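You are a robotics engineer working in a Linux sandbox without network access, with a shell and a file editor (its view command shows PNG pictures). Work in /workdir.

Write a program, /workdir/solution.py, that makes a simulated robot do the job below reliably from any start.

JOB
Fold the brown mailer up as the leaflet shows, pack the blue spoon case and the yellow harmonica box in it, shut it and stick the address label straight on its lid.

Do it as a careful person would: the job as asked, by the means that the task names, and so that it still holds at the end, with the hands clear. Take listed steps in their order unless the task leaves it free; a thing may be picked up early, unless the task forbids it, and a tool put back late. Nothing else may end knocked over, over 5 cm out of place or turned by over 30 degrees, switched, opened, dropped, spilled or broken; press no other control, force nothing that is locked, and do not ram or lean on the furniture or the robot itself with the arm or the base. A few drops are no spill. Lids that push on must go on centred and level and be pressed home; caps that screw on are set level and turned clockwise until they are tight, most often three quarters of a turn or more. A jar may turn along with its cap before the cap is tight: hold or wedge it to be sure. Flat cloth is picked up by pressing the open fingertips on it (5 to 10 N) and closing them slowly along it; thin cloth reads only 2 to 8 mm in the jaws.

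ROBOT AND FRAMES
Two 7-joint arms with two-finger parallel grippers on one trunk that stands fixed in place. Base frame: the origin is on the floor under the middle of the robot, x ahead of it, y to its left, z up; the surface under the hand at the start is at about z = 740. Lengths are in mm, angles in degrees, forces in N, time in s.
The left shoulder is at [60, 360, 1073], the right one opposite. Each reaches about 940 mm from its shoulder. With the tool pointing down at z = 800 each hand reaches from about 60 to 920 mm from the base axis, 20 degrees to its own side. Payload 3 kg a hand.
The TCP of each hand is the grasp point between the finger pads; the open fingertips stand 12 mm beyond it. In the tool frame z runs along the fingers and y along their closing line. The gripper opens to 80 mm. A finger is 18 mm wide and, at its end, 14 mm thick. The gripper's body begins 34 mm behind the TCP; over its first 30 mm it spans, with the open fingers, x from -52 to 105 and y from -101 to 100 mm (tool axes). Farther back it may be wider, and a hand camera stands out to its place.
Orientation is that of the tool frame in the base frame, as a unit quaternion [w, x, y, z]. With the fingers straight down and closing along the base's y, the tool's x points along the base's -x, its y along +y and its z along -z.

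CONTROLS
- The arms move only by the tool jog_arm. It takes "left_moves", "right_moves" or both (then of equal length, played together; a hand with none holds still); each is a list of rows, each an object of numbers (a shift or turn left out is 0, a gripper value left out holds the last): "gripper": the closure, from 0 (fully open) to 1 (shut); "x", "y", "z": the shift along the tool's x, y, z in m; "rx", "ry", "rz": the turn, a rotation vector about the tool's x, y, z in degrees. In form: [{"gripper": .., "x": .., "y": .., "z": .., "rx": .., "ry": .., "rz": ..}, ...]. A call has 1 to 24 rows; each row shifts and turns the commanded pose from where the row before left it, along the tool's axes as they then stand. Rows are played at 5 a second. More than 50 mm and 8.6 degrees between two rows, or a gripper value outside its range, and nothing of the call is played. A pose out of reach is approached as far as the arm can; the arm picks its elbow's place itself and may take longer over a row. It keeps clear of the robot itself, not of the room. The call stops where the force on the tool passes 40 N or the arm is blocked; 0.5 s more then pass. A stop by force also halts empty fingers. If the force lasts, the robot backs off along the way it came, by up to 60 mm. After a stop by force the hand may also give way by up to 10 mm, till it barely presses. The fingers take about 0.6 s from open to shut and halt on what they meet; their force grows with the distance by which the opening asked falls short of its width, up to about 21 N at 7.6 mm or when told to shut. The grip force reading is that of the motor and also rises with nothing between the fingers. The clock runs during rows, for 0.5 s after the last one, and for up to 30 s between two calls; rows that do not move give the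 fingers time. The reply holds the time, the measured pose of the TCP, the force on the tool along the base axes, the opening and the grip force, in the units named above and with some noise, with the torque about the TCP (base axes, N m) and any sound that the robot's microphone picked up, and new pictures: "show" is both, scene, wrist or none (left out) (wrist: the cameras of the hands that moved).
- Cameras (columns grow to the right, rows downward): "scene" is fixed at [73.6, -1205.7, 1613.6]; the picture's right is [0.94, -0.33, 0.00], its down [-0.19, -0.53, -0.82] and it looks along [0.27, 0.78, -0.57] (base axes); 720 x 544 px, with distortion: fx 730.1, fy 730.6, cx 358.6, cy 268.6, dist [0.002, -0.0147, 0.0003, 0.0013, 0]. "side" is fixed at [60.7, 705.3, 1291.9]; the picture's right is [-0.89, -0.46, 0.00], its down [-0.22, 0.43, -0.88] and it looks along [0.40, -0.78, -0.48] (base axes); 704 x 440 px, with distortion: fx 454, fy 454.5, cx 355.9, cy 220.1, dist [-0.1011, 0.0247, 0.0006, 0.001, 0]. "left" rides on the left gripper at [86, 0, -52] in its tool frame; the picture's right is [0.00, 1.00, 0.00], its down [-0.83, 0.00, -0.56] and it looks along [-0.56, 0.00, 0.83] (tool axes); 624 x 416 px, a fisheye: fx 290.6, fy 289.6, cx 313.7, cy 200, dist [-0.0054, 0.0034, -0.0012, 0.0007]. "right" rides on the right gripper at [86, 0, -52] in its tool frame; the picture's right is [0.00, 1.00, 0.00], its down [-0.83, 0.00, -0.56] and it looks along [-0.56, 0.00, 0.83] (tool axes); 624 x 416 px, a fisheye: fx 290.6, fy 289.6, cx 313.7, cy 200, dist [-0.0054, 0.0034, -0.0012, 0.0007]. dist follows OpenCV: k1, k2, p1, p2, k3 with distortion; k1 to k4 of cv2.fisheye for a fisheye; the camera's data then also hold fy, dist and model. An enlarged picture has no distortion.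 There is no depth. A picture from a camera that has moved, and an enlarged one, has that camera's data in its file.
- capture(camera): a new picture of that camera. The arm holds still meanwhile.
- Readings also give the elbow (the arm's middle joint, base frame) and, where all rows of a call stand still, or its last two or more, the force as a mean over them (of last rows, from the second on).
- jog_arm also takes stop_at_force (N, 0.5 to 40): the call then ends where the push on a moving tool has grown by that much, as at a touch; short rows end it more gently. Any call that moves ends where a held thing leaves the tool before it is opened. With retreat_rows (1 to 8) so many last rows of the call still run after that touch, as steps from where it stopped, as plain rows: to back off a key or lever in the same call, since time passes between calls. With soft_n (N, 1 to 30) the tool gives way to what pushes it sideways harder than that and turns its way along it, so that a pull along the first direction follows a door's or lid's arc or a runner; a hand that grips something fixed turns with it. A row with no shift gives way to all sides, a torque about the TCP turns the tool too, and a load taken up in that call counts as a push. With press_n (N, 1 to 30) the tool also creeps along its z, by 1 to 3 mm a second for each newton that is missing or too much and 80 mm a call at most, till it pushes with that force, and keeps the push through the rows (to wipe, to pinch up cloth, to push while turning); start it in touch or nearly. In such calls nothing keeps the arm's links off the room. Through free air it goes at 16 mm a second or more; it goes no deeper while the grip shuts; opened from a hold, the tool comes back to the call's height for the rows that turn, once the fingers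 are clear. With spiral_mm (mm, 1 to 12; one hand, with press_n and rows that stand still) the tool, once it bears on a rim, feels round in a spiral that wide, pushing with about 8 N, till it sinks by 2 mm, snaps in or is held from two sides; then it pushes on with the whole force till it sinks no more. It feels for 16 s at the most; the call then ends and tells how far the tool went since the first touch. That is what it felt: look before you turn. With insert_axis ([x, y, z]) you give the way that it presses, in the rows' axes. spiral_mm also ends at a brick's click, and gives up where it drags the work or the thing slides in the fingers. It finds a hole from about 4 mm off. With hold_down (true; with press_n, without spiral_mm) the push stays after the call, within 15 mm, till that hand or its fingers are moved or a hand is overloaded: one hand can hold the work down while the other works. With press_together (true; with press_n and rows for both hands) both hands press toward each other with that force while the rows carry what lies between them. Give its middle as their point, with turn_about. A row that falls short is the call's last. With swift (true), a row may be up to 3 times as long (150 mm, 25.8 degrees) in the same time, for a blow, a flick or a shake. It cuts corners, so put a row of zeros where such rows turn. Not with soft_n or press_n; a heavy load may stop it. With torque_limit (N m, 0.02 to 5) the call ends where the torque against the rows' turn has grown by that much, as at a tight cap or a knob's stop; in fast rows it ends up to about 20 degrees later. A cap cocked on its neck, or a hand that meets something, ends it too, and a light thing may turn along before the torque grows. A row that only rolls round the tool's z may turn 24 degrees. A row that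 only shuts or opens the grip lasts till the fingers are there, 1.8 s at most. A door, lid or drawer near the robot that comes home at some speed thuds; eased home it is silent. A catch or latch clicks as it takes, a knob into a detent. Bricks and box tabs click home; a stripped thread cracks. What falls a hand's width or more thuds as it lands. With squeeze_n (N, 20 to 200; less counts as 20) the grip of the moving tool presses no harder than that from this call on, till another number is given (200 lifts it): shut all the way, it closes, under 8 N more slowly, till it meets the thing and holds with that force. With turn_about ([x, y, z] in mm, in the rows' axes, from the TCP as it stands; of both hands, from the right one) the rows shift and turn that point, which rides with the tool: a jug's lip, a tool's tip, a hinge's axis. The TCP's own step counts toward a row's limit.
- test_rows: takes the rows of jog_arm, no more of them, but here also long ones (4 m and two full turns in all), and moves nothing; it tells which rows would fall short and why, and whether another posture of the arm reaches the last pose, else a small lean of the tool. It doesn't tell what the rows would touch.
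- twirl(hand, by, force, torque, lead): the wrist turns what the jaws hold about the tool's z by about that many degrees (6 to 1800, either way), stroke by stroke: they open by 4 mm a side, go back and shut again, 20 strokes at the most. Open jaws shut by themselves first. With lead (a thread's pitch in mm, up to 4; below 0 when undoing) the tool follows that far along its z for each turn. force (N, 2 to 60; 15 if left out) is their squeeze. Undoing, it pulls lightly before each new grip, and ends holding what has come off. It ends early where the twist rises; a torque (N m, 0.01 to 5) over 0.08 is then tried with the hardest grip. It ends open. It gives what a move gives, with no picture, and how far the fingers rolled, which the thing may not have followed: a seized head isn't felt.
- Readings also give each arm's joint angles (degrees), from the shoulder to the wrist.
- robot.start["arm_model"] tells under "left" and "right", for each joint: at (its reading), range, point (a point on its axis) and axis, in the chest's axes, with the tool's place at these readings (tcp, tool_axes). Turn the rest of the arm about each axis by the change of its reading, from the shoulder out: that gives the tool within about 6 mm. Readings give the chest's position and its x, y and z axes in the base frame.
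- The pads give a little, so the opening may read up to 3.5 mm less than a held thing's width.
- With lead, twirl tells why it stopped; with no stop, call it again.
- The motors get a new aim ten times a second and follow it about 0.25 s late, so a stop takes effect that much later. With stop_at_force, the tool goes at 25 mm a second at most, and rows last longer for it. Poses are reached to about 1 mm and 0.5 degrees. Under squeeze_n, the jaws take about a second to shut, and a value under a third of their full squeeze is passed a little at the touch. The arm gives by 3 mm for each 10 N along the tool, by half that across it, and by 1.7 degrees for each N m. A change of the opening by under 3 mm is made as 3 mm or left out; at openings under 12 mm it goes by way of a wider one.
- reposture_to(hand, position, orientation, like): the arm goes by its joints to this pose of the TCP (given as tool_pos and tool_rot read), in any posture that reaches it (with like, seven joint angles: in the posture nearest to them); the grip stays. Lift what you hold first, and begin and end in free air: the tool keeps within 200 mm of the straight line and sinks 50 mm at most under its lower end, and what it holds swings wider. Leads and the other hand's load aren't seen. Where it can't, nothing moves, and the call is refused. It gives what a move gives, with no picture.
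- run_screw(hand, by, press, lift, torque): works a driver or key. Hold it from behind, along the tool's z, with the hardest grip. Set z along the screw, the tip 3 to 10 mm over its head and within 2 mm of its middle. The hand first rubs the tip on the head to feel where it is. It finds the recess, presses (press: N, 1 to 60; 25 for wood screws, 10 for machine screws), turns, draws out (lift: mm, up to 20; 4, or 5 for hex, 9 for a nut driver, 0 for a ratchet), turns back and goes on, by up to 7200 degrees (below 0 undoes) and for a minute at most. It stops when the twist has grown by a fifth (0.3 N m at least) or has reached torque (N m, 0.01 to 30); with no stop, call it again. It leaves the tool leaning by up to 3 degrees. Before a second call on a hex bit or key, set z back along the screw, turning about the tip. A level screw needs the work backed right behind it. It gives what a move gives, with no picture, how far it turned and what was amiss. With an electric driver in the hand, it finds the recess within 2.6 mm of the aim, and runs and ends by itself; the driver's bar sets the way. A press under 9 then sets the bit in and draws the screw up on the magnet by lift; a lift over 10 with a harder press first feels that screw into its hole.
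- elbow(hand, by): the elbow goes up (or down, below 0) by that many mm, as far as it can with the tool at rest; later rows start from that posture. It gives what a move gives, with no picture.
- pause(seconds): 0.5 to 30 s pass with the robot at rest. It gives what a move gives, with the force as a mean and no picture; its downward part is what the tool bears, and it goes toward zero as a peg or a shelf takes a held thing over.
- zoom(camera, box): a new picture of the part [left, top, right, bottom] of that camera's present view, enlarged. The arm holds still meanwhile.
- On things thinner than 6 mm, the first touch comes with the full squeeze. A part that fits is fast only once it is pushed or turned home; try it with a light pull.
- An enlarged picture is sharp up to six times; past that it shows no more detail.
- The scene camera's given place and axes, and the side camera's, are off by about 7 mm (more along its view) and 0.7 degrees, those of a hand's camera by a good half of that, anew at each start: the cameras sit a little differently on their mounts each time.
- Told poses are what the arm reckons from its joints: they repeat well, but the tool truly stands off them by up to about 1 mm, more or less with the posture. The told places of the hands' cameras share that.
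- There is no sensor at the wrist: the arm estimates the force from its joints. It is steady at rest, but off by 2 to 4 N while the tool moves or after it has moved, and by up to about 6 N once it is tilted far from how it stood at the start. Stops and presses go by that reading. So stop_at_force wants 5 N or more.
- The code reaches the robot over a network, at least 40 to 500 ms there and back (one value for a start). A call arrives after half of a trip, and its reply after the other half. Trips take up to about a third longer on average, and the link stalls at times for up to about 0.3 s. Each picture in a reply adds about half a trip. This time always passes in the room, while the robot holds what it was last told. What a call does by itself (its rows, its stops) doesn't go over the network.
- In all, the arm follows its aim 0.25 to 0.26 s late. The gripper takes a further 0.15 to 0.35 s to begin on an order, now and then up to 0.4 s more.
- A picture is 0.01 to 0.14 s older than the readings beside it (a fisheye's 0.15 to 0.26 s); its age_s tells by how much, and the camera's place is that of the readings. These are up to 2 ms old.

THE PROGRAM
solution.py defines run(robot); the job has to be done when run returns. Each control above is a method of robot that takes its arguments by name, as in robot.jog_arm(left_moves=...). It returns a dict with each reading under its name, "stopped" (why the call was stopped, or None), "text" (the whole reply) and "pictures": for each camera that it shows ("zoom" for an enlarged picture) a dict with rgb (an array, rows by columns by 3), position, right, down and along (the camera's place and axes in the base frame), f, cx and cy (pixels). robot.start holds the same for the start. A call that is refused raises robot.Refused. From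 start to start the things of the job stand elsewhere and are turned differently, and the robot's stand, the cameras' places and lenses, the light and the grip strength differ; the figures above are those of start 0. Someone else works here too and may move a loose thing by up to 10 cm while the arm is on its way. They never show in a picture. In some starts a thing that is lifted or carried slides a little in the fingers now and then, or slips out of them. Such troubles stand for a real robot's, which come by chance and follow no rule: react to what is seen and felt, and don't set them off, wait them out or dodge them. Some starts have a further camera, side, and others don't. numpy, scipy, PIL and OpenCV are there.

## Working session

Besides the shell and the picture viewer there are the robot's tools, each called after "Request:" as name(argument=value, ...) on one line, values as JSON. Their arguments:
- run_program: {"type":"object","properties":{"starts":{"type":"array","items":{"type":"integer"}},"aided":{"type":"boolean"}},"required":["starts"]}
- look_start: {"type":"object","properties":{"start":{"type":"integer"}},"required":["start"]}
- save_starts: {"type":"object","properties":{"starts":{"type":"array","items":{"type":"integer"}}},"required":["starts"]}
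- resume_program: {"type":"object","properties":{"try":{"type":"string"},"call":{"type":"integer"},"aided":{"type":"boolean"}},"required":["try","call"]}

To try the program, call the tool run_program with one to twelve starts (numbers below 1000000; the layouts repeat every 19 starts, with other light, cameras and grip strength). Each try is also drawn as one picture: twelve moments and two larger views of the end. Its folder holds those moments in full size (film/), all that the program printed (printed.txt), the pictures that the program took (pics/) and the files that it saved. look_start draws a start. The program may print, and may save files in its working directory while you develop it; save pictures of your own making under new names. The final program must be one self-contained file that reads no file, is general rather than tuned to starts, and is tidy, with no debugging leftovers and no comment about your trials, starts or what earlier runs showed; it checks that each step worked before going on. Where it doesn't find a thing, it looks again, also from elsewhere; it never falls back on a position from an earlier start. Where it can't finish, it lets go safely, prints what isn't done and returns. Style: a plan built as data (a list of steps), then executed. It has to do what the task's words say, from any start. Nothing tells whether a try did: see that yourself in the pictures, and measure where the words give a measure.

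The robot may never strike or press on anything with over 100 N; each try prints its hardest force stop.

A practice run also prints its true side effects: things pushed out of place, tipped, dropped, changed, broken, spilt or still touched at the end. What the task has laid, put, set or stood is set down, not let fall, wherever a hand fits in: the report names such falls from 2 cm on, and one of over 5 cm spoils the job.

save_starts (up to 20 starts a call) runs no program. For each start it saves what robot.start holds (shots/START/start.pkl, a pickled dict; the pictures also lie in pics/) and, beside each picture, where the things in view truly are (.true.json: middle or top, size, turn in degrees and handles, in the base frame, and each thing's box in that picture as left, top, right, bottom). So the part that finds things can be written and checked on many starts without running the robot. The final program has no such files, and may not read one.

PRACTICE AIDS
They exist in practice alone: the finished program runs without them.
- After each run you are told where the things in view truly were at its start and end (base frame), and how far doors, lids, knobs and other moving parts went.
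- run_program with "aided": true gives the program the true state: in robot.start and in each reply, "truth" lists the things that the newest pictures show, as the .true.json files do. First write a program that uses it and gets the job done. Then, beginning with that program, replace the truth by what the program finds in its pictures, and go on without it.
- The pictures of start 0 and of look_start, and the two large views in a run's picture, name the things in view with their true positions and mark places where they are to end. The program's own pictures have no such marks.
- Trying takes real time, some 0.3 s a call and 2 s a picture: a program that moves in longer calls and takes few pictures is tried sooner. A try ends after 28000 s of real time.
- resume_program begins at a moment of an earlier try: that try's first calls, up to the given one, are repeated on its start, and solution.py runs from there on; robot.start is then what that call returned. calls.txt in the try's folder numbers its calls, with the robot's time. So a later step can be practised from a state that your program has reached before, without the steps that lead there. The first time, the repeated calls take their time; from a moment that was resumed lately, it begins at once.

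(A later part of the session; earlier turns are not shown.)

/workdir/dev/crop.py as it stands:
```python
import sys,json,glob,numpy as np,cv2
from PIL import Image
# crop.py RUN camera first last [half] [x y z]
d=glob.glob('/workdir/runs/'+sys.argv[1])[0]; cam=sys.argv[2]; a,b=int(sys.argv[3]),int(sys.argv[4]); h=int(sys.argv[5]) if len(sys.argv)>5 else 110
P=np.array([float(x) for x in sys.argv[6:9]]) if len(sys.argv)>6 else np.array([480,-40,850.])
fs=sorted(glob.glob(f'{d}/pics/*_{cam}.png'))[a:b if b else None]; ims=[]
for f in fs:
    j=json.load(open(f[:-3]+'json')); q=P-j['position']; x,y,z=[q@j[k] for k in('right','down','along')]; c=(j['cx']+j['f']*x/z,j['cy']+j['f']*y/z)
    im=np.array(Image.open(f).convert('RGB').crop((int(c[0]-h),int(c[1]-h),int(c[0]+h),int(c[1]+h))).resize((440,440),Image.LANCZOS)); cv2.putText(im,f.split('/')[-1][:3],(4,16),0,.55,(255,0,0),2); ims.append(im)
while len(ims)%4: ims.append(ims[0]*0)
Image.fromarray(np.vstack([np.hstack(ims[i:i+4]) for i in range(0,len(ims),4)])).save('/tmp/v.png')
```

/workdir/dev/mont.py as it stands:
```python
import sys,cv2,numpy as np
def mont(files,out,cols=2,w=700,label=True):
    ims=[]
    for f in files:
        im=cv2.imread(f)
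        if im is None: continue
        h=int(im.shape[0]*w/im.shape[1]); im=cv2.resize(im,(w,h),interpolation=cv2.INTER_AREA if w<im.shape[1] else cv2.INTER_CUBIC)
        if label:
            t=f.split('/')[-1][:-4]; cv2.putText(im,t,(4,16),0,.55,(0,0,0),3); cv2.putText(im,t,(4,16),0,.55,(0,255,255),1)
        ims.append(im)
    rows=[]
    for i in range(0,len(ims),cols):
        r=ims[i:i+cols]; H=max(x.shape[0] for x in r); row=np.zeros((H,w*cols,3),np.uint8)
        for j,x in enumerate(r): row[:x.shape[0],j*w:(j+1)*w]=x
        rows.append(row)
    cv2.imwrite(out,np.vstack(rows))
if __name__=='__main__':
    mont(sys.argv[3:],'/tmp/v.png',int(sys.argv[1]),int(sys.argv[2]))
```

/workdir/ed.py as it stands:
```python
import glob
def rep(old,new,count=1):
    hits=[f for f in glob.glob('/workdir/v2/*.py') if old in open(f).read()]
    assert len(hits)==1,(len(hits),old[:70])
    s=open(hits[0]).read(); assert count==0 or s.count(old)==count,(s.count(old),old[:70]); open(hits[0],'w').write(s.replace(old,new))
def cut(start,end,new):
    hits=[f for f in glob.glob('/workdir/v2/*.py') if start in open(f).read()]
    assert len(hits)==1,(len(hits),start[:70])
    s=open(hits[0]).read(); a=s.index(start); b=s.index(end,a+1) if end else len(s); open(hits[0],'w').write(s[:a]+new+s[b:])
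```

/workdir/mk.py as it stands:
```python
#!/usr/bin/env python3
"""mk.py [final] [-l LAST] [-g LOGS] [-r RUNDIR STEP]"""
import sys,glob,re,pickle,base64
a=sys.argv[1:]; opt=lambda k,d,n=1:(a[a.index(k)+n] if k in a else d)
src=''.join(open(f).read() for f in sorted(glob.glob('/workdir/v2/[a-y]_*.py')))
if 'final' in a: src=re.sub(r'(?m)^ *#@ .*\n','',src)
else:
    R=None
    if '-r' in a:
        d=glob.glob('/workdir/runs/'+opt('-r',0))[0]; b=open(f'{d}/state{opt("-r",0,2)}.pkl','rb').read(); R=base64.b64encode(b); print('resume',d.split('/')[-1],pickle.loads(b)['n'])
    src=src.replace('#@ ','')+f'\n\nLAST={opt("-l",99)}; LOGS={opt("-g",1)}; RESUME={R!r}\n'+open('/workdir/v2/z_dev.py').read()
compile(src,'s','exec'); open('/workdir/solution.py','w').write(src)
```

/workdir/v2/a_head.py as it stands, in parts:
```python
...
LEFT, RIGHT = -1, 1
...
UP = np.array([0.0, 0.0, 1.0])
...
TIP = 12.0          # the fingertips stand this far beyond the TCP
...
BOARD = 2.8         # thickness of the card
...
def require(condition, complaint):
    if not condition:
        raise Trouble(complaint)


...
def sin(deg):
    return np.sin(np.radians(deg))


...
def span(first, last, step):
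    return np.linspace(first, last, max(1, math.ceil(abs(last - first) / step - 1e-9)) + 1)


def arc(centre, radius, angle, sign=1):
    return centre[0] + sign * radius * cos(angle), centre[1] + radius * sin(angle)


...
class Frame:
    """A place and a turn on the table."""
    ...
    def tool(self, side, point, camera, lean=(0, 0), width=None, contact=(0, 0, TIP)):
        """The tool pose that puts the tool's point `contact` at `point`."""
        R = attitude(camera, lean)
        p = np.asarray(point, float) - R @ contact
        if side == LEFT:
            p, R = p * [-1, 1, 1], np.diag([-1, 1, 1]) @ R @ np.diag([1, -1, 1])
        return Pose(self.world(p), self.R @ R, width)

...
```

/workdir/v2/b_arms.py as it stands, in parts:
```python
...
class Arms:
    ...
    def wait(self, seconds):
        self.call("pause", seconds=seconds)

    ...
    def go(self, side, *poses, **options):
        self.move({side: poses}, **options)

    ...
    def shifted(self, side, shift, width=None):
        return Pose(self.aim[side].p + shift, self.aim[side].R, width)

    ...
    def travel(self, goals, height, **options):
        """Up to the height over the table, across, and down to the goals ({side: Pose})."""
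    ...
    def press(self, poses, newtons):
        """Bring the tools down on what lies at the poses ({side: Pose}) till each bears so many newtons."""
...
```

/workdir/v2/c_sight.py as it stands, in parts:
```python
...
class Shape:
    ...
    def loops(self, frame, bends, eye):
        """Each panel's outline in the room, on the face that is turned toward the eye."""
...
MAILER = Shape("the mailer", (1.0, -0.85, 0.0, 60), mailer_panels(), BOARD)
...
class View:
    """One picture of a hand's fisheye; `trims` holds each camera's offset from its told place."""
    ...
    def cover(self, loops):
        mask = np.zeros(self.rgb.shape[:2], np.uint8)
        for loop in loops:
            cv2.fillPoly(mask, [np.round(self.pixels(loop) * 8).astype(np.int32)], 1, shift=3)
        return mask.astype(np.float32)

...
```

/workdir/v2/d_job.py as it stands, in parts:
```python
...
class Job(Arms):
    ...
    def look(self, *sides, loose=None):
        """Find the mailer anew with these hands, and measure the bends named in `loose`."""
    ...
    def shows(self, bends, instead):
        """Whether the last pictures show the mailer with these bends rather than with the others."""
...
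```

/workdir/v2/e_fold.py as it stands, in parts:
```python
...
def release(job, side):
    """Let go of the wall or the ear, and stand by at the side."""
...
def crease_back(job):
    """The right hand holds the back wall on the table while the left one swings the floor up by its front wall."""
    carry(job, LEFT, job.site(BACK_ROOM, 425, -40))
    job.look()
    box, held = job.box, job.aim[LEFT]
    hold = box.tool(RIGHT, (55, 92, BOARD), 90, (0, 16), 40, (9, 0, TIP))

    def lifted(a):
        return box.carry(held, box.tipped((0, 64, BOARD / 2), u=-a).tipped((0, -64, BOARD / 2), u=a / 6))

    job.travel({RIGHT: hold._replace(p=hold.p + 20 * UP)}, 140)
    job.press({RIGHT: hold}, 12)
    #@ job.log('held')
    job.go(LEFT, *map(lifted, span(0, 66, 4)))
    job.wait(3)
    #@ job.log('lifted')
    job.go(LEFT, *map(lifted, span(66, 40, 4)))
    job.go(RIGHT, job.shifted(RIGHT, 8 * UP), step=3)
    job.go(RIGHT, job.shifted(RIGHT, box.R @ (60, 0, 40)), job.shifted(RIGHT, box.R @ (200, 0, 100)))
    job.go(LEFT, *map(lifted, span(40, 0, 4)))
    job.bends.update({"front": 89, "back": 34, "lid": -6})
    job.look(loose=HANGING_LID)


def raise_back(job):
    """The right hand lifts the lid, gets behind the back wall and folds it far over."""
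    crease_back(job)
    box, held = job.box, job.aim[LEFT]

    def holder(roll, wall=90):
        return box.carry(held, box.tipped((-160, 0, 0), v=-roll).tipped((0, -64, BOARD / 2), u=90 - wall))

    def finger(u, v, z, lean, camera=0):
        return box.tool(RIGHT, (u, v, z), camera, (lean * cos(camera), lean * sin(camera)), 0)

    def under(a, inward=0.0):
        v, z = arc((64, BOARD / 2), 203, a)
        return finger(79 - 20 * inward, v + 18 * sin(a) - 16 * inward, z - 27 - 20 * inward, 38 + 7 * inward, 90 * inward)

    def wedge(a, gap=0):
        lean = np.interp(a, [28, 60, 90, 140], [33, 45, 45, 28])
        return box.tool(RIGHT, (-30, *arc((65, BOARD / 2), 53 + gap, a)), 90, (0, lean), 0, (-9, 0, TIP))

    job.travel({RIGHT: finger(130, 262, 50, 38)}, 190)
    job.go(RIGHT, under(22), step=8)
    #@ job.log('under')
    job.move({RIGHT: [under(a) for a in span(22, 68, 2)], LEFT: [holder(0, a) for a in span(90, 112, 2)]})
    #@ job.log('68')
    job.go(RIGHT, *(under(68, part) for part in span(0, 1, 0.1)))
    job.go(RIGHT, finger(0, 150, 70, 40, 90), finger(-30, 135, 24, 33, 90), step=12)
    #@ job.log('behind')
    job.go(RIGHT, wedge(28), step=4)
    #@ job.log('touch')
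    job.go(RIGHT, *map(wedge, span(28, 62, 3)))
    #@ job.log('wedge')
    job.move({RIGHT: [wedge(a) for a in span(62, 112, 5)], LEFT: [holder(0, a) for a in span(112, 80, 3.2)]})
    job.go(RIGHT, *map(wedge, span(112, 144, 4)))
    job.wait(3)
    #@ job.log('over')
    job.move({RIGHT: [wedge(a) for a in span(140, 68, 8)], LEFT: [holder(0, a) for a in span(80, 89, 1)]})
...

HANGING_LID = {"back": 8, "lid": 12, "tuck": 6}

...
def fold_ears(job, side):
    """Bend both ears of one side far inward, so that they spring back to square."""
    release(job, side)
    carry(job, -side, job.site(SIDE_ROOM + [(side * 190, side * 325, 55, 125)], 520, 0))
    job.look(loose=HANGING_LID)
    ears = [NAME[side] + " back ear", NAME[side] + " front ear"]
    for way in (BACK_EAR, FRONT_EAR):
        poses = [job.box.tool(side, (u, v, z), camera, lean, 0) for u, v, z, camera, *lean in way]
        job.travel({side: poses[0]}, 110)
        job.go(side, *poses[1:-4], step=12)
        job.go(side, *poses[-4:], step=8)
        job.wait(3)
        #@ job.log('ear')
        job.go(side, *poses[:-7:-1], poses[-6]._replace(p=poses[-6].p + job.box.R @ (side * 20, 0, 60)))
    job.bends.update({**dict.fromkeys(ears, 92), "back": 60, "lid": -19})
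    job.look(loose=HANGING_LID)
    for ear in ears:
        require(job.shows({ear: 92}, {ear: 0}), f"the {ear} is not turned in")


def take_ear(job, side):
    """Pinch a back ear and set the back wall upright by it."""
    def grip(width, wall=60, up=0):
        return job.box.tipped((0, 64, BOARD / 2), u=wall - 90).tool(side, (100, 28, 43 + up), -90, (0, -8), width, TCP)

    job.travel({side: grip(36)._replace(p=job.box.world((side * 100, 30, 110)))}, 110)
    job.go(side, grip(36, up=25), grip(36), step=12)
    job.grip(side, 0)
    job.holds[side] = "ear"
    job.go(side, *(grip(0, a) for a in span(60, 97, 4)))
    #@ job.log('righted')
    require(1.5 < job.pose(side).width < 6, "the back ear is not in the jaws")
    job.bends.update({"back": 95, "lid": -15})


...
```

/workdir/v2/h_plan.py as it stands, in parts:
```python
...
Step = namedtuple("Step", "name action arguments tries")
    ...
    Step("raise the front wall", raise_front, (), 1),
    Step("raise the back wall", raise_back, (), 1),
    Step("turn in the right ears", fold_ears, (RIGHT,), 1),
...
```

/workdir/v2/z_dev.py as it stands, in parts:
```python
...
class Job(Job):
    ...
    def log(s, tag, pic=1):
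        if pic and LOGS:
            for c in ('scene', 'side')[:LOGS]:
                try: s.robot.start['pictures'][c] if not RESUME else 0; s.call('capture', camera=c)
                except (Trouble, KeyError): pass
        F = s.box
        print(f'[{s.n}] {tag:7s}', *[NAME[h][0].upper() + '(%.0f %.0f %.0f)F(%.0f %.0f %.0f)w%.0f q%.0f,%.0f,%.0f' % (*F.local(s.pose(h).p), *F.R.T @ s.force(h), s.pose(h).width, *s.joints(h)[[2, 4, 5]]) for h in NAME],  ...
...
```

View /tmp/v.png

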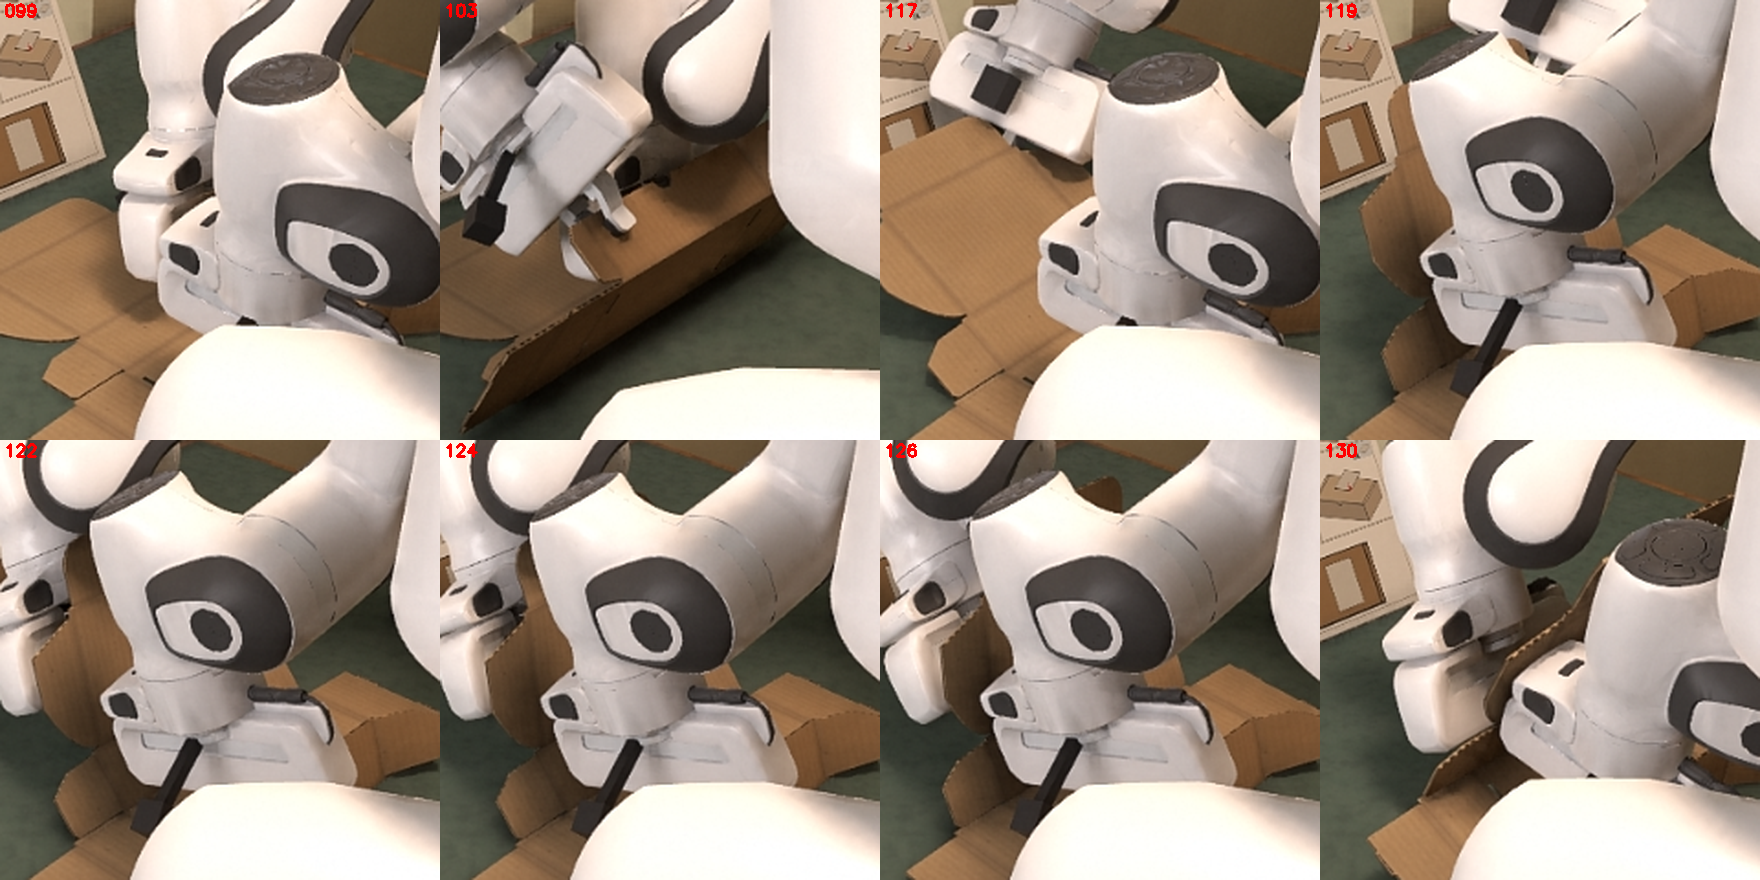

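```bash
cd /workdir && python3 - <<'E'
from ed import *
cut("def raise_back(job):","HANGING_LID = ", '''def raise_back(job):
    """The left hand holds a side flap down; the right one sweeps the lid far over, and the back wall with it."""
    release(job, LEFT)
    box = job.box
    hold = box.tool(LEFT, (190, 0, BOARD), 0, (20, 0), 60, (9, 0, TIP))

    def behind(a, out=0):
        v, z = arc((64, BOARD / 2), 203, a)
        u, up = np.interp(a, [68, 90], [79, 65]), np.interp(a, [68, 90, 135], [-27, -5, 6])
        return box.tool(RIGHT, (u + out, v + 18 * sin(a), z + up), 0, (38, 0), 0)

    job.travel({LEFT: hold._replace(p=hold.p + 20 * UP), RIGHT: behind(20, 60)}, 170)
    job.press({LEFT: hold}, 9)
    job.go(RIGHT, behind(20), step=8)
    #@ job.log('under')
    job.go(RIGHT, *map(behind, span(20, 80, 3)))
    #@ job.log('80')
    job.go(RIGHT, *map(behind, span(80, 130, 3)))
    job.wait(3)
    #@ job.log('over')
    job.go(RIGHT, *map(behind, span(130, 55, 5)), behind(55, 90))
    job.go(LEFT, job.shifted(LEFT, 8 * UP), step=3)
    job.bends.update({"back": 66, "lid": 2})
    job.look(loose=HANGING_LID)
    require(job.shows({"back": 66}, {"back": 30}), "the back wall does not stand")


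''')
rep('"back": 34, "lid": -6','"back": 29, "lid": 0')
rep('''    Step("raise the back wall", raise_back, (), 1),''','''    Step("crease the back wall", crease_back, (), 1),
    Step("raise the back wall", raise_back, (), 1),''')
rep('''    job.bends.update({**dict.fromkeys(ears, 92), "back": 60, "lid": -19})''','''    job.bends.update({**dict.fromkeys(ears, 92), "back": 60})''')
rep('''    for ear in ears:
        require(job.shows({ear: 92}, {ear: 0}), f"the {ear} is not turned in")''','''    for ear in ears:
        job.shows({ear: 92}, {ear: -20})''')
rep('''job.bends.update({"back": 95, "lid": -15})''','''job.bends.update({"back": 92})''')
E
./mk.py -l 6 -g 1 -r 072_start29 3
```

```text
resume 072_start29 64
```

Request:
resume_program(try="072_start29", call=64, aided=true)

```text
start 29: the program ran to its end; ended at 190 s after 51 calls; force stops 0; side effects: none; picture: runs/075_start29/film.png
truly, at the start (base frame, mm): brown mailer middle [423.0, 21.0, 741.0], turned -108.0 degrees; blue spoon case middle [384.0, 392.0, 756.0], turned -146.0 degrees; brown mailer inside top [426.0, 20.0, 743.0], turned -108.0 degrees; yellow harmonica box middle [429.0, 317.0, 757.0], turned -153.0 degrees; address label middle [398.0, -409.0, 815.0], turned -118.0 degrees; brown mailer right lid wing middle [566.0, -145.0, 741.0], turned to 0.0 degrees (shut 90.0, open 0.0); brown mailer tuck flap middle [683.0, -63.0, 741.0], turned to -0.0 degrees (shut 90.0, open 0.0); brown mailer lid middle [599.0, -36.0, 741.0], turned to 0.0 degrees (shut 90.0, open 0.0); brown mailer left inner wall middle [484.0, 210.0, 741.0], turned to 0.0 degrees (shut 90.0, open 0.0); sold tray middle [407.0, 354.0, 745.0], turned -149.0 degrees; brown mailer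 right back ear middle [471.0, -129.0, 741.0], turned to 0.0 degrees (shut 90.0, open 0.0); mailer leaflet middle [856.0, -1.0, 873.0], turned -94.0 degrees; brown mailer left wall top middle [474.0, 179.0, 741.0], turned to 0.0 degrees (shut 90.0, open 0.0); brown mailer back wall middle [512.0, -7.0, 741.0], turned to -0.0 degrees (shut 90.0, open 0.0); brown mailer left back ear middle [550.0, 115.0, 741.0], turned to 0.0 degrees (shut 90.0, open 0.0); brown mailer left outer wall middle [464.0, 148.0, 741.0], turned to 0.0 degrees (shut 90.0, open 0.0)
truly, at the end (base frame, mm): brown mailer middle [386.0, -38.0, 742.0], turned -98.0 degrees; blue spoon case middle [384.0, 392.0, 756.0], turned -146.0 degrees; brown mailer inside top [390.0, -38.0, 743.0], turned -98.0 degrees; yellow harmonica box middle [429.0, 317.0, 757.0], turned -153.0 degrees; address label middle [398.0, -409.0, 815.0], turned -118.0 degrees; brown mailer right lid wing middle [509.0, -169.0, 838.0], turned to -0.5 degrees (shut 90.0, open 0.0); brown mailer left lid wing middle [539.0, 56.0, 839.0], turned to 0.3 degrees (shut 90.0, open 0.0); brown mailer tuck flap middle [577.0, -63.0, 907.0], turned to 0.0 degrees (shut 90.0, open 0.0); brown mailer lid middle [523.0, -56.0, 837.0], turned to 0.3 degrees (shut 90.0, open 0.0); brown mailer right back ear middle [449.0, -176.0, 764.0], turned to 0.4 degrees (shut 90.0, open 0.0); brown mailer left back ear middle [484.0, 79.0, 764.0], turned to -0.6 degrees (shut 90.0, open 0.0); brown mailer left outer wall middle [403.0, 94.0, 742.0], turned to 0.0 degrees (shut 90.0, open 0.0); brown mailer left front ear middle [322.0, 95.0, 769.0], turned to -34.3 degrees (shut 90.0, open 0.0); brown mailer left wall top middle [407.0, 126.0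, 742.0], turned to -0.3 degrees (shut 90.0, open 0.0); brown mailer left inner wall middle [412.0, 159.0, 741.0], turned to 0.3 degrees (shut 90.0, open 0.0); brown mailer right outer wall middle [368.0, -170.0, 742.0], turned to 0.2 degrees (shut 90.0, open 0.0)
truly, parts that move: brown mailer right lid wing turns from 90 (shut) to 0 (open) degrees: 0 at the start, -1.3 to 0.4 on the way, -0.5 at the end; brown mailer tuck flap turns from 90 (shut) to 0 (open) degrees: -0 at the start, -0.9 to -0 on the way, 0 at the end; brown mailer lid turns from 90 (shut) to 0 (open) degrees: 0 at the start, -1 to 7.8 on the way, 0.3 at the end; brown mailer left inner wall turns from 90 (shut) to 0 (open) degrees: 0 at the start, 0 to 1.2 on the way, 0.3 at the end; brown mailer right back ear turns from 90 (shut) to 0 (open) degrees: 0 at the start, 0 to 0.4 on the way, 0.4 at the end; brown mailer left wall top turns from 90 (shut) to 0 (open) degrees: 0 at the start, -0.3 to 1.1 on the way, -0.3 at the end; brown mailer back wall turns from 90 (shut) to 0 (open) degrees: -0 at the start, -0 to 72.7 on the way, 51.9 at the end; brown mailer left back ear turns from 90 (shut) to 0 (open) degrees: 0 at the start, -0.6 to 0.5 on the way, -0.6 at the end
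== 3 crease the back wall (call 64, 103 s)
      site [412. -40.] blocked 0
[69] pinch   L(-74 -64 46)F(-0 -0 2)w3 q-14,58,13 R(139 23 242)F(2 -2 -1)w80 q10,4,46 box(-1 1 2|-0|0) 
[74] look    sup 0.76 moved(-2 1|-0.1) | box(1 -0 2|0|0) 
[79] held    L(-73 -65 46)F(-1 -1 1)w3 q-12,61,10 R(54 86 17)F(4 -3 11)w40 q10,3,39 box(1 -0 2|0|0) 
[82] lifted  L(-74 48 144)F(-2 -0 1)w3 q-22,41,99 R(54 88 18)F(4 -1 11)w40 q10,3,39 box(0 39 60|0|65) back=65 fron=80
[90] look    sup 0.53 moved(1 -2|0.1) back~28 tuck~-1 | box(-0 0 2|0|0) back=28 fron=90
== 4 raise the back wall (call 90, 147 s)
[101] under   L(-184 -0 18)F(0 -3 11)w60 q-27,93,26 R(85 260 53)F(1 -1 0)w0 q13,52,37 box(-0 0 2|0|0) back=25
[103] 80      L(-184 -0 18)F(0 -3 12)w60 q-27,93,26 R(78 117 196)F(1 1 0)w0 q18,60,39 box(-0 0 11|0|4) lid=8 back=73
[106] over    L(-184 -0 18)F(0 -3 12)w60 q-27,93,26 R(72 -52 172)F(2 -0 1)w0 q24,83,35 box(-1 -27 3|-8|1) 
[114] look    sup 0.61 moved(-1 -27|-7.9) back~50 lid~3 | box(-0 1 2|-0|0) lid=0 back=52
      shows back -0.17 of 46494
raise the back wall: the back wall does not stand
   at ['raise_back:788', 'require:40']
[115] FAILED  L(-145 36 241)F(1 1 1)w80 q-21,-4,46 R(131 74 242)F(0 1 -0)w80 q18,6,46 box(-0 1 2|-0|0) 
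Not done: raise the back wall; turn in the right ears; turn in the left ears; fold the right side; fold the left side
```

```bash
cd /workdir && python3 dev/crop.py 075_start29 scene 1 0 150 450 -40 850
```

```text
(no output)
```

View /tmp/v.png

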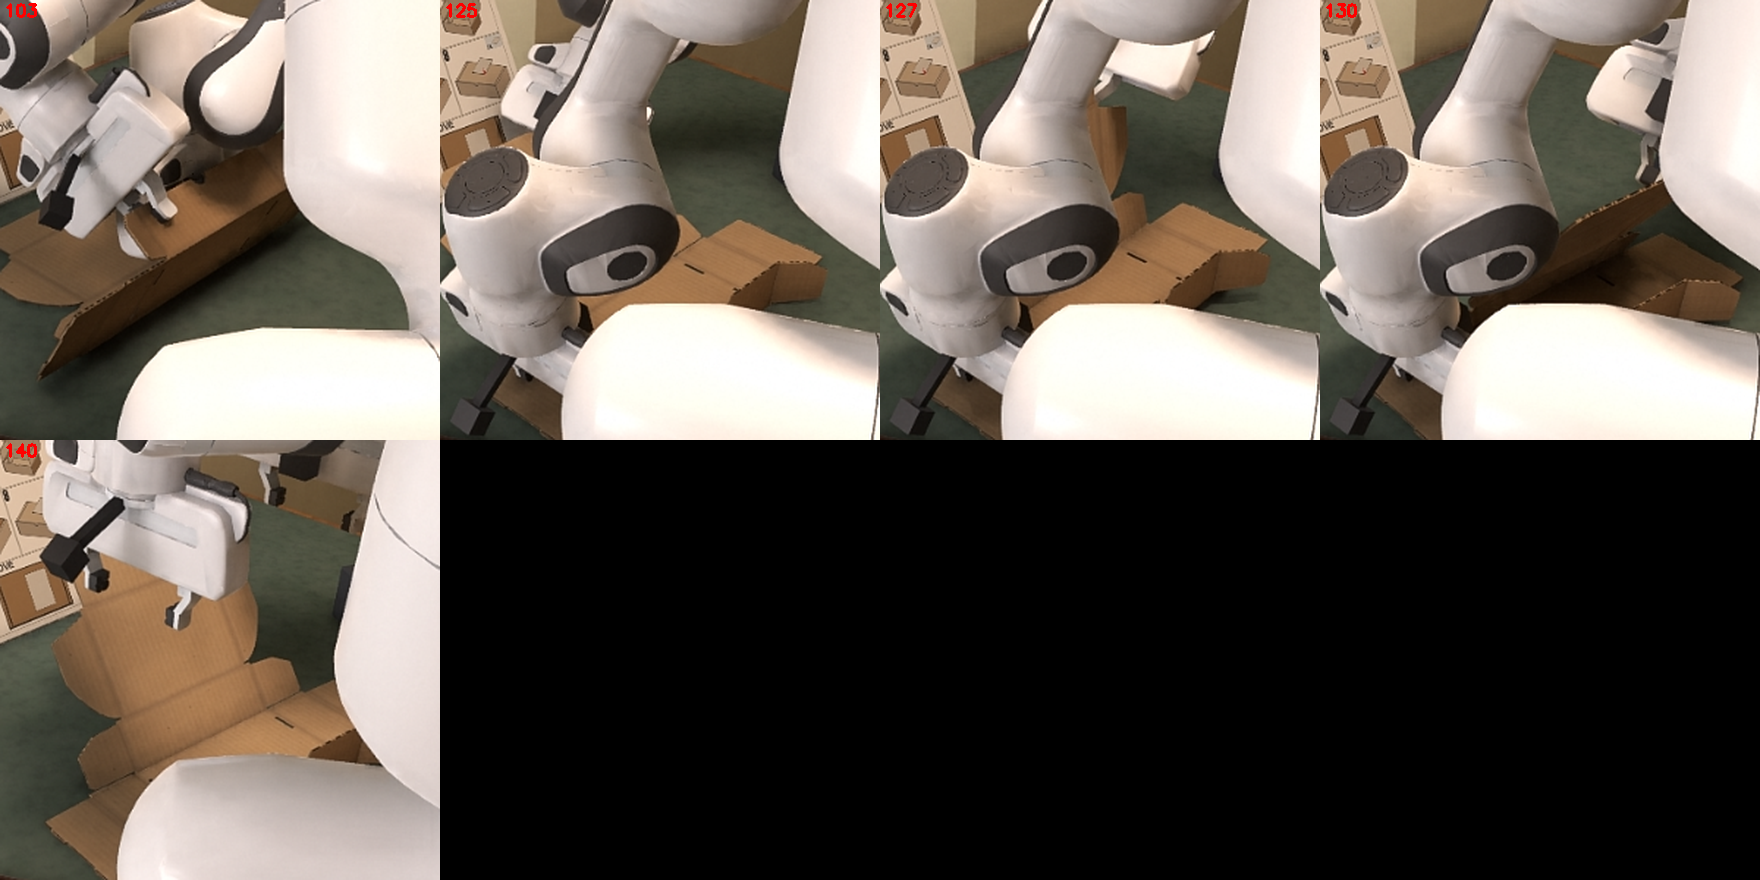

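```bash
cd /workdir && python3 - <<'E'
from ed import *
rep('''    job.go(RIGHT, *map(behind, span(80, 130, 3)))
''','''    job.go(RIGHT, *map(behind, span(80, 100, 3)))
    #@ job.log('100')
    job.go(RIGHT, *map(behind, span(100, 118, 3)))
    #@ job.log('118')
    job.go(RIGHT, *map(behind, span(118, 136, 3)))
    #@ job.log('136')
''')
rep("hold = box.tool(LEFT, (190, 0, BOARD), 0, (20, 0), 60, (9, 0, TIP))","hold = box.tool(LEFT, (186, 0, BOARD), 0, (22, 0), 80, (9, 0, TIP))")
rep("job.press({LEFT: hold}, 9)","job.press({LEFT: hold}, 15)")
rep("span(130, 55, 5)","span(136, 55, 5)")
E
./mk.py -l 6 -g 2 -r 075_start29 4; grep -n "" runs/075_start29/calls.txt | sed -n '86,92p;112,118p' | cut -c1-100
```

```text
resume 075_start29 90
86:86 141.6 s jog_arm
87:87 145.0 s jog_arm
88:88 146.0 s elbow
89:89 147.2 s pause
90:90 147.3 s capture
91:91 148.6 s jog_arm
92:92 149.6 s jog_arm
112:112 187.7 s pause
113:113 187.9 s capture
114:114 188.1 s capture
115:115 189.9 s capture
```

Request:
resume_program(try="075_start29", call=90, aided=true)

```text
start 29: the program ran to its end; ended at 299 s after 94 calls; force stops 0; side effects: sold box front is still touched; picture: runs/076_start29/film.png
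truly, at the start (base frame, mm): brown mailer middle [423.0, 21.0, 741.0], turned -108.0 degrees; blue spoon case middle [384.0, 392.0, 756.0], turned -146.0 degrees; brown mailer inside top [426.0, 20.0, 743.0], turned -108.0 degrees; yellow harmonica box middle [429.0, 317.0, 757.0], turned -153.0 degrees; address label middle [398.0, -409.0, 815.0], turned -118.0 degrees; brown mailer right lid wing middle [566.0, -145.0, 741.0], turned to 0.0 degrees (shut 90.0, open 0.0); brown mailer tuck flap middle [683.0, -63.0, 741.0], turned to -0.0 degrees (shut 90.0, open 0.0); brown mailer lid middle [599.0, -36.0, 741.0], turned to 0.0 degrees (shut 90.0, open 0.0); brown mailer left inner wall middle [484.0, 210.0, 741.0], turned to 0.0 degrees (shut 90.0, open 0.0); sold tray middle [407.0, 354.0, 745.0], turned -149.0 degrees; brown mailer right back ear middle [471.0, -129.0, 741.0], turned to 0.0 degrees (shut 90.0, open 0.0); mailer leaflet middle [856.0, -1.0, 873.0], turned -94.0 degrees; brown mailer left wall top middle [474.0, 179.0, 741.0], turned to 0.0 degrees (shut 90.0, open 0.0); brown mailer back wall middle [512.0, -7.0, 741.0], turned to -0.0 degrees (shut 90.0, open 0.0); brown mailer left back ear middle [550.0, 115.0, 741.0], turned to 0.0 degrees (shut 90.0, open 0.0); brown mailer left outer wall middle [464.0, 148.0, 741.0], turned to 0.0 degrees (shut 90.0, open 0.0)
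truly, at the end (base frame, mm): brown mailer middle [521.0, 0.0, 742.0], turned -90.0 degrees; blue spoon case middle [384.0, 392.0, 756.0], turned -146.0 degrees; brown mailer inside top [525.0, 0.0, 744.0], turned -90.0 degrees; yellow harmonica box middle [429.0, 317.0, 757.0], turned -153.0 degrees; address label middle [398.0, -409.0, 815.0], turned -118.0 degrees; brown mailer right front ear middle [486.0, -101.0, 770.0], turned to 89.6 degrees (shut 90.0, open 0.0); brown mailer front wall middle [457.0, 0.0, 772.0], turned to 90.0 degrees (shut 90.0, open 0.0); brown mailer right outer wall middle [521.0, -133.0, 742.0], turned to 0.8 degrees (shut 90.0, open 0.0); brown mailer right back ear middle [575.0, -99.0, 780.0], turned to 93.7 degrees (shut 90.0, open 0.0); brown mailer right wall top middle [521.0, -166.0, 742.0], turned to 0.0 degrees (shut 90.0, open 0.0); brown mailer right inner wall middle [521.0, -198.0, 742.0], turned to -0.0 degrees (shut 90.0, open 0.0); brown mailer back wall middle [600.0, -1.0, 768.0], turned to 58.8 degrees (shut 90.0, open 0.0); brown mailer left lid wing middle [649.0, 113.0, 848.0], turned to -0.5 degrees (shut 90.0, open 0.0); brown mailer left front ear middle [486.0, 100.0, 771.0], turned to 89.3 degrees (shut 90.0, open 0.0); brown mailer right lid wing middle [649.0, -115.0, 847.0], turned to 0.2 degrees (shut 90.0, open 0.0); brown mailer left back ear middle [575.0, 97.0, 782.0], turned to 94.3 degrees (shut 90.0, open 0.0)
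truly, parts that move: brown mailer right lid wing turns from 90 (shut) to 0 (open) degrees: 0 at the start, -1.2 to 0.4 on the way, 0.2 at the end; brown mailer tuck flap turns from 90 (shut) to 0 (open) degrees: -0 at the start, -5 to -0 on the way, -0.3 at the end; brown mailer lid turns from 90 (shut) to 0 (open) degrees: 0 at the start, -1 to 7.8 on the way, -0.2 at the end; brown mailer left inner wall turns from 90 (shut) to 0 (open) degrees: 0 at the start, 0 to 2 on the way, 0.3 at the end; brown mailer right back ear turns from 90 (shut) to 0 (open) degrees: 0 at the start, 0 to 162 on the way, 93.7 at the end; brown mailer left wall top turns from 90 (shut) to 0 (open) degrees: 0 at the start, -0.5 to 2 on the way, -0.3 at the end; brown mailer back wall turns from 90 (shut) to 0 (open) degrees: -0 at the start, -0 to 94.8 on the way, 58.8 at the end; brown mailer left back ear turns from 90 (shut) to 0 (open) degrees: 0 at the start, -1 to 162.8 on the way, 94.3 at the end
== 4 raise the back wall (call 90, 147 s)
[103] under   L(-182 1 17)F(1 -3 17)w80 q-6,92,20 R(86 261 53)F(3 0 0)w0 q13,52,37 box(-0 0 2|0|0) 
[106] 80      L(-182 1 17)F(-0 -3 18)w80 q-6,92,20 R(79 117 195)F(1 0 -0)w0 q18,60,39 box(-0 0 11|0|4) lid=8 back=73
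[109] 100     L(-181 1 17)F(1 -2 17)w80 q-6,91,20 R(73 47 208)F(4 3 -1)w0 q20,66,39 box(-0 -2 16|-1|6) tuck=-5 back=95
  TEXT[110] the left forearm leant on something, up to 5 N
[112] 118     L(-181 1 17)F(-0 -3 18)w80 q-6,91,20 R(73 -15 192)F(2 -0 1)w0 q22,76,37 box(1 -12 13|-3|5) tuck=-0
[115] 136     L(-181 1 17)F(-0 -3 17)w80 q-6,91,20 R(72 -70 158)F(2 -1 1)w0 q25,89,34 box(1 -11 1|-3|0) 
[118] over    L(-181 1 17)F(0 -2 17)w80 q-6,91,20 R(72 -69 158)F(2 -1 2)w0 q25,89,34 box(1 -11 2|-3|0) 
[125] look    sup 0.66 moved(1 -11|-3.5) back~68 lid~3 tuck~-9 | box(-0 1 2|1|0) lid=1 back=70
      shows back 0.60 of 41785
== 5 turn in the right ears (call 125, 193 s)
      site [520.   0.] blocked 0
[129] pinch   L(-75 -64 46)F(1 -0 2)w3 q14,35,4 R(136 49 242)F(1 -2 0)w80 q18,6,45 box(-0 1 2|1|0) 
[134] look    sup 0.57 moved(-0 -1|-0.0) back~66 lid~1 tuck~-3 | box(0 1 2|0|0) back=67
[141] ear     L(-76 -63 46)F(0 1 2)w3 q4,30,12 R(69 58 44)F(2 -0 0)w0 q-9,21,27 box(0 2 3|0|1) rbear=162 back=57
[149] ear     L(-76 -63 46)F(0 -1 1)w3 q4,29,13 R(70 -30 47)F(1 1 1)w0 q13,12,14 box(0 1 3|0|1) rbear=94 rfear=155
[154] look    sup 0.52 moved(-2 1|0.1) back~56 lid~3 tuck~1 | box(2 1 3|-0|1) rfear=90
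      shows right back ear -0.04 of 2288
      shows right front ear -0.03 of 1321
== 6 turn in the left ears (call 154, 246 s)
      site [520.   0.] blocked 0
[162] pinch   L(-192 -30 140)F(1 0 3)w34 q-4,22,27 R(76 -64 47)F(1 0 1)w3 q18,7,10 box(2 1 2|-0|0) 
[166] look    sup 0.60 moved(4 0|-0.9) back~57 tuck~-0 | box(-1 1 2|1|0) back=60
[172] ear     L(-69 59 43)F(-0 -1 2)w0 q-22,36,31 R(73 -63 47)F(0 1 1)w3 q17,7,10 box(-0 2 3|1|1) lbear=163
[179] ear     L(-70 -30 46)F(0 1 2)w0 q-4,36,17 R(73 -63 47)F(1 -0 0)w3 q17,7,10 box(-1 1 2|1|0) lbear=94 lfear=154
[184] look    sup 0.55 moved(-0 -0|0.2) back~56 tuck~1 | box(-1 2 2|1|0) lfear=89
      shows left back ear 0.96 of 2298
      shows left front ear 0.94 of 1320
The mailer is folded, packed, shut and labelled.
```

```bash
cd /workdir && python3 dev/mont.py 2 800 runs/076_start29/fit125*.jpg runs/076_start29/fit154r.jpg runs/076_start29/fit184l.jpg
```

```text
(no output)
```

View /tmp/v.png

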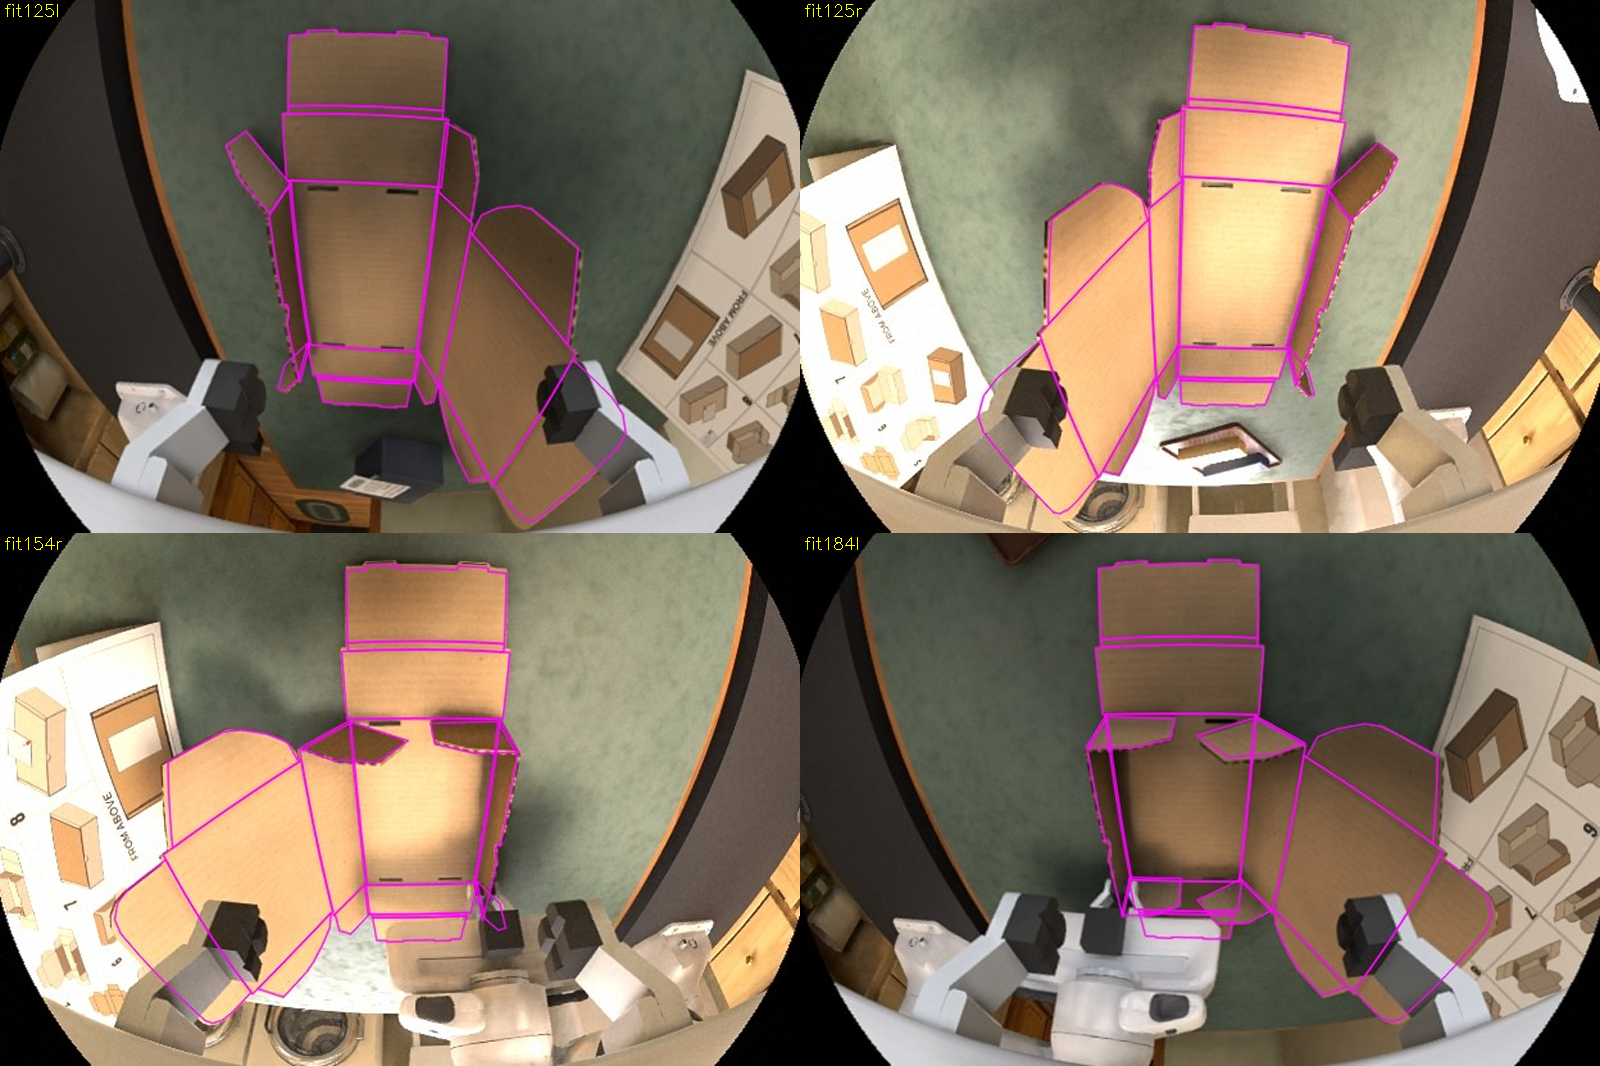

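```bash
cd /workdir && cat > dev/lib.py <<'E'
import glob,pickle,sys
exec(''.join(open(f).read() for f in sorted(glob.glob('/workdir/v2/[a-y]_*.py'))))
np.set_printoptions(precision=2, suppress=True, linewidth=170)
def load(f):
    d=pickle.load(open(f,'rb')); F=Frame(0,0,0); F.origin,F.R=d['frame']
    return [View(l,s,d['trims']) for l,s in d['views']],F,d['bends'],d
E
cat > /tmp/a.py <<'E'
exec(open('/workdir/dev/lib.py').read())
for r in sorted(glob.glob('/workdir/runs/07[0-6]_*')):
  for f in sorted(glob.glob(r+'/fit*.pkl'))[::4]:
    V,F,B,d=load(f)
    if d['shape']!='the mailer': continue
    for v in V:
        m=np.uint8(v.cover(MAILER.loops(F,B,v.eye))); ring=(cv2.dilate(m,np.ones((31,31),np.uint8))-cv2.dilate(m,np.ones((9,9),np.uint8)))>0
        r_,g,b=np.moveaxis(cv2.GaussianBlur(v.rgb,(0,0),1.0)+4,-1,0); w=np.log(r_/g); c=np.log(b/g)
        print(f[14:],v.side,'card',np.percentile(w[m>0],[10,50,90]),np.median(c[m>0]).round(2),'ring',np.percentile(w[ring],[10,30,50,70]),np.percentile(c[ring],[10,50,90]))
E
python3 /tmp/a.py
```

```text
071_start29/fit069.pkl -1 card [0.22 0.24 0.26] -0.33 ring [-0.11 -0.09 -0.08 -0.07] [-0.19 -0.17 -0.14]
071_start29/fit069.pkl 1 card [0.06 0.23 0.28] -0.34 ring [-0.04 -0.03 -0.01  0.  ] [-0.2  -0.18 -0.08]
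072_start19/fit074.pkl -1 card [0.2  0.22 0.23] -0.31 ring [-0.13 -0.12 -0.11 -0.08] [-0.16 -0.15 -0.12]
072_start19/fit074.pkl 1 card [0.2  0.21 0.23] -0.33 ring [-0.1  -0.09 -0.08 -0.05] [-0.2  -0.18 -0.08]
072_start23/fit057.pkl -1 card [0.19 0.21 0.22] -0.43 ring [-0.14 -0.13 -0.12 -0.1 ] [-0.29 -0.27 -0.24]
072_start23/fit057.pkl 1 card [0.19 0.21 0.22] -0.37 ring [-0.11 -0.08 -0.07 -0.05] [-0.24 -0.21 -0.13]
072_start23/fit126.pkl 1 card [0.18 0.24 0.27] -0.4 ring [-0.09 -0.07 -0.05  0.07] [-0.31 -0.22 -0.14]
072_start29/fit074.pkl 1 card [0.11 0.19 0.29] -0.34 ring [-0.05 -0.03 -0.01  0.  ] [-0.22 -0.19 -0.11]
073_start29/fit074.pkl 1 card [0.09 0.17 0.29] -0.34 ring [-0.05 -0.03 -0.01  0.  ] [-0.22 -0.19 -0.11]
074_start29/fit074.pkl 1 card [0.11 0.19 0.29] -0.33 ring [-0.05 -0.02 -0.01  0.01] [-0.22 -0.19 -0.11]
075_start29/fit074.pkl 1 card [0.11 0.19 0.29] -0.33 ring [-0.05 -0.02 -0.01  0.01] [-0.22 -0.19 -0.11]
076_start29/fit125.pkl -1 card [0.2  0.26 0.29] -0.35 ring [-0.11 -0.09 -0.07 -0.06] [-0.23 -0.17 -0.14]
076_start29/fit125.pkl 1 card [0.12 0.26 0.31] -0.36 ring [-0.04 -0.02 -0.    0.  ] [-0.22 -0.18 -0.08]
076_start29/fit184.pkl -1 card [0.15 0.24 0.28] -0.33 ring [-0.12 -0.09 -0.07  0.01] [-0.21 -0.15  0.01]
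```

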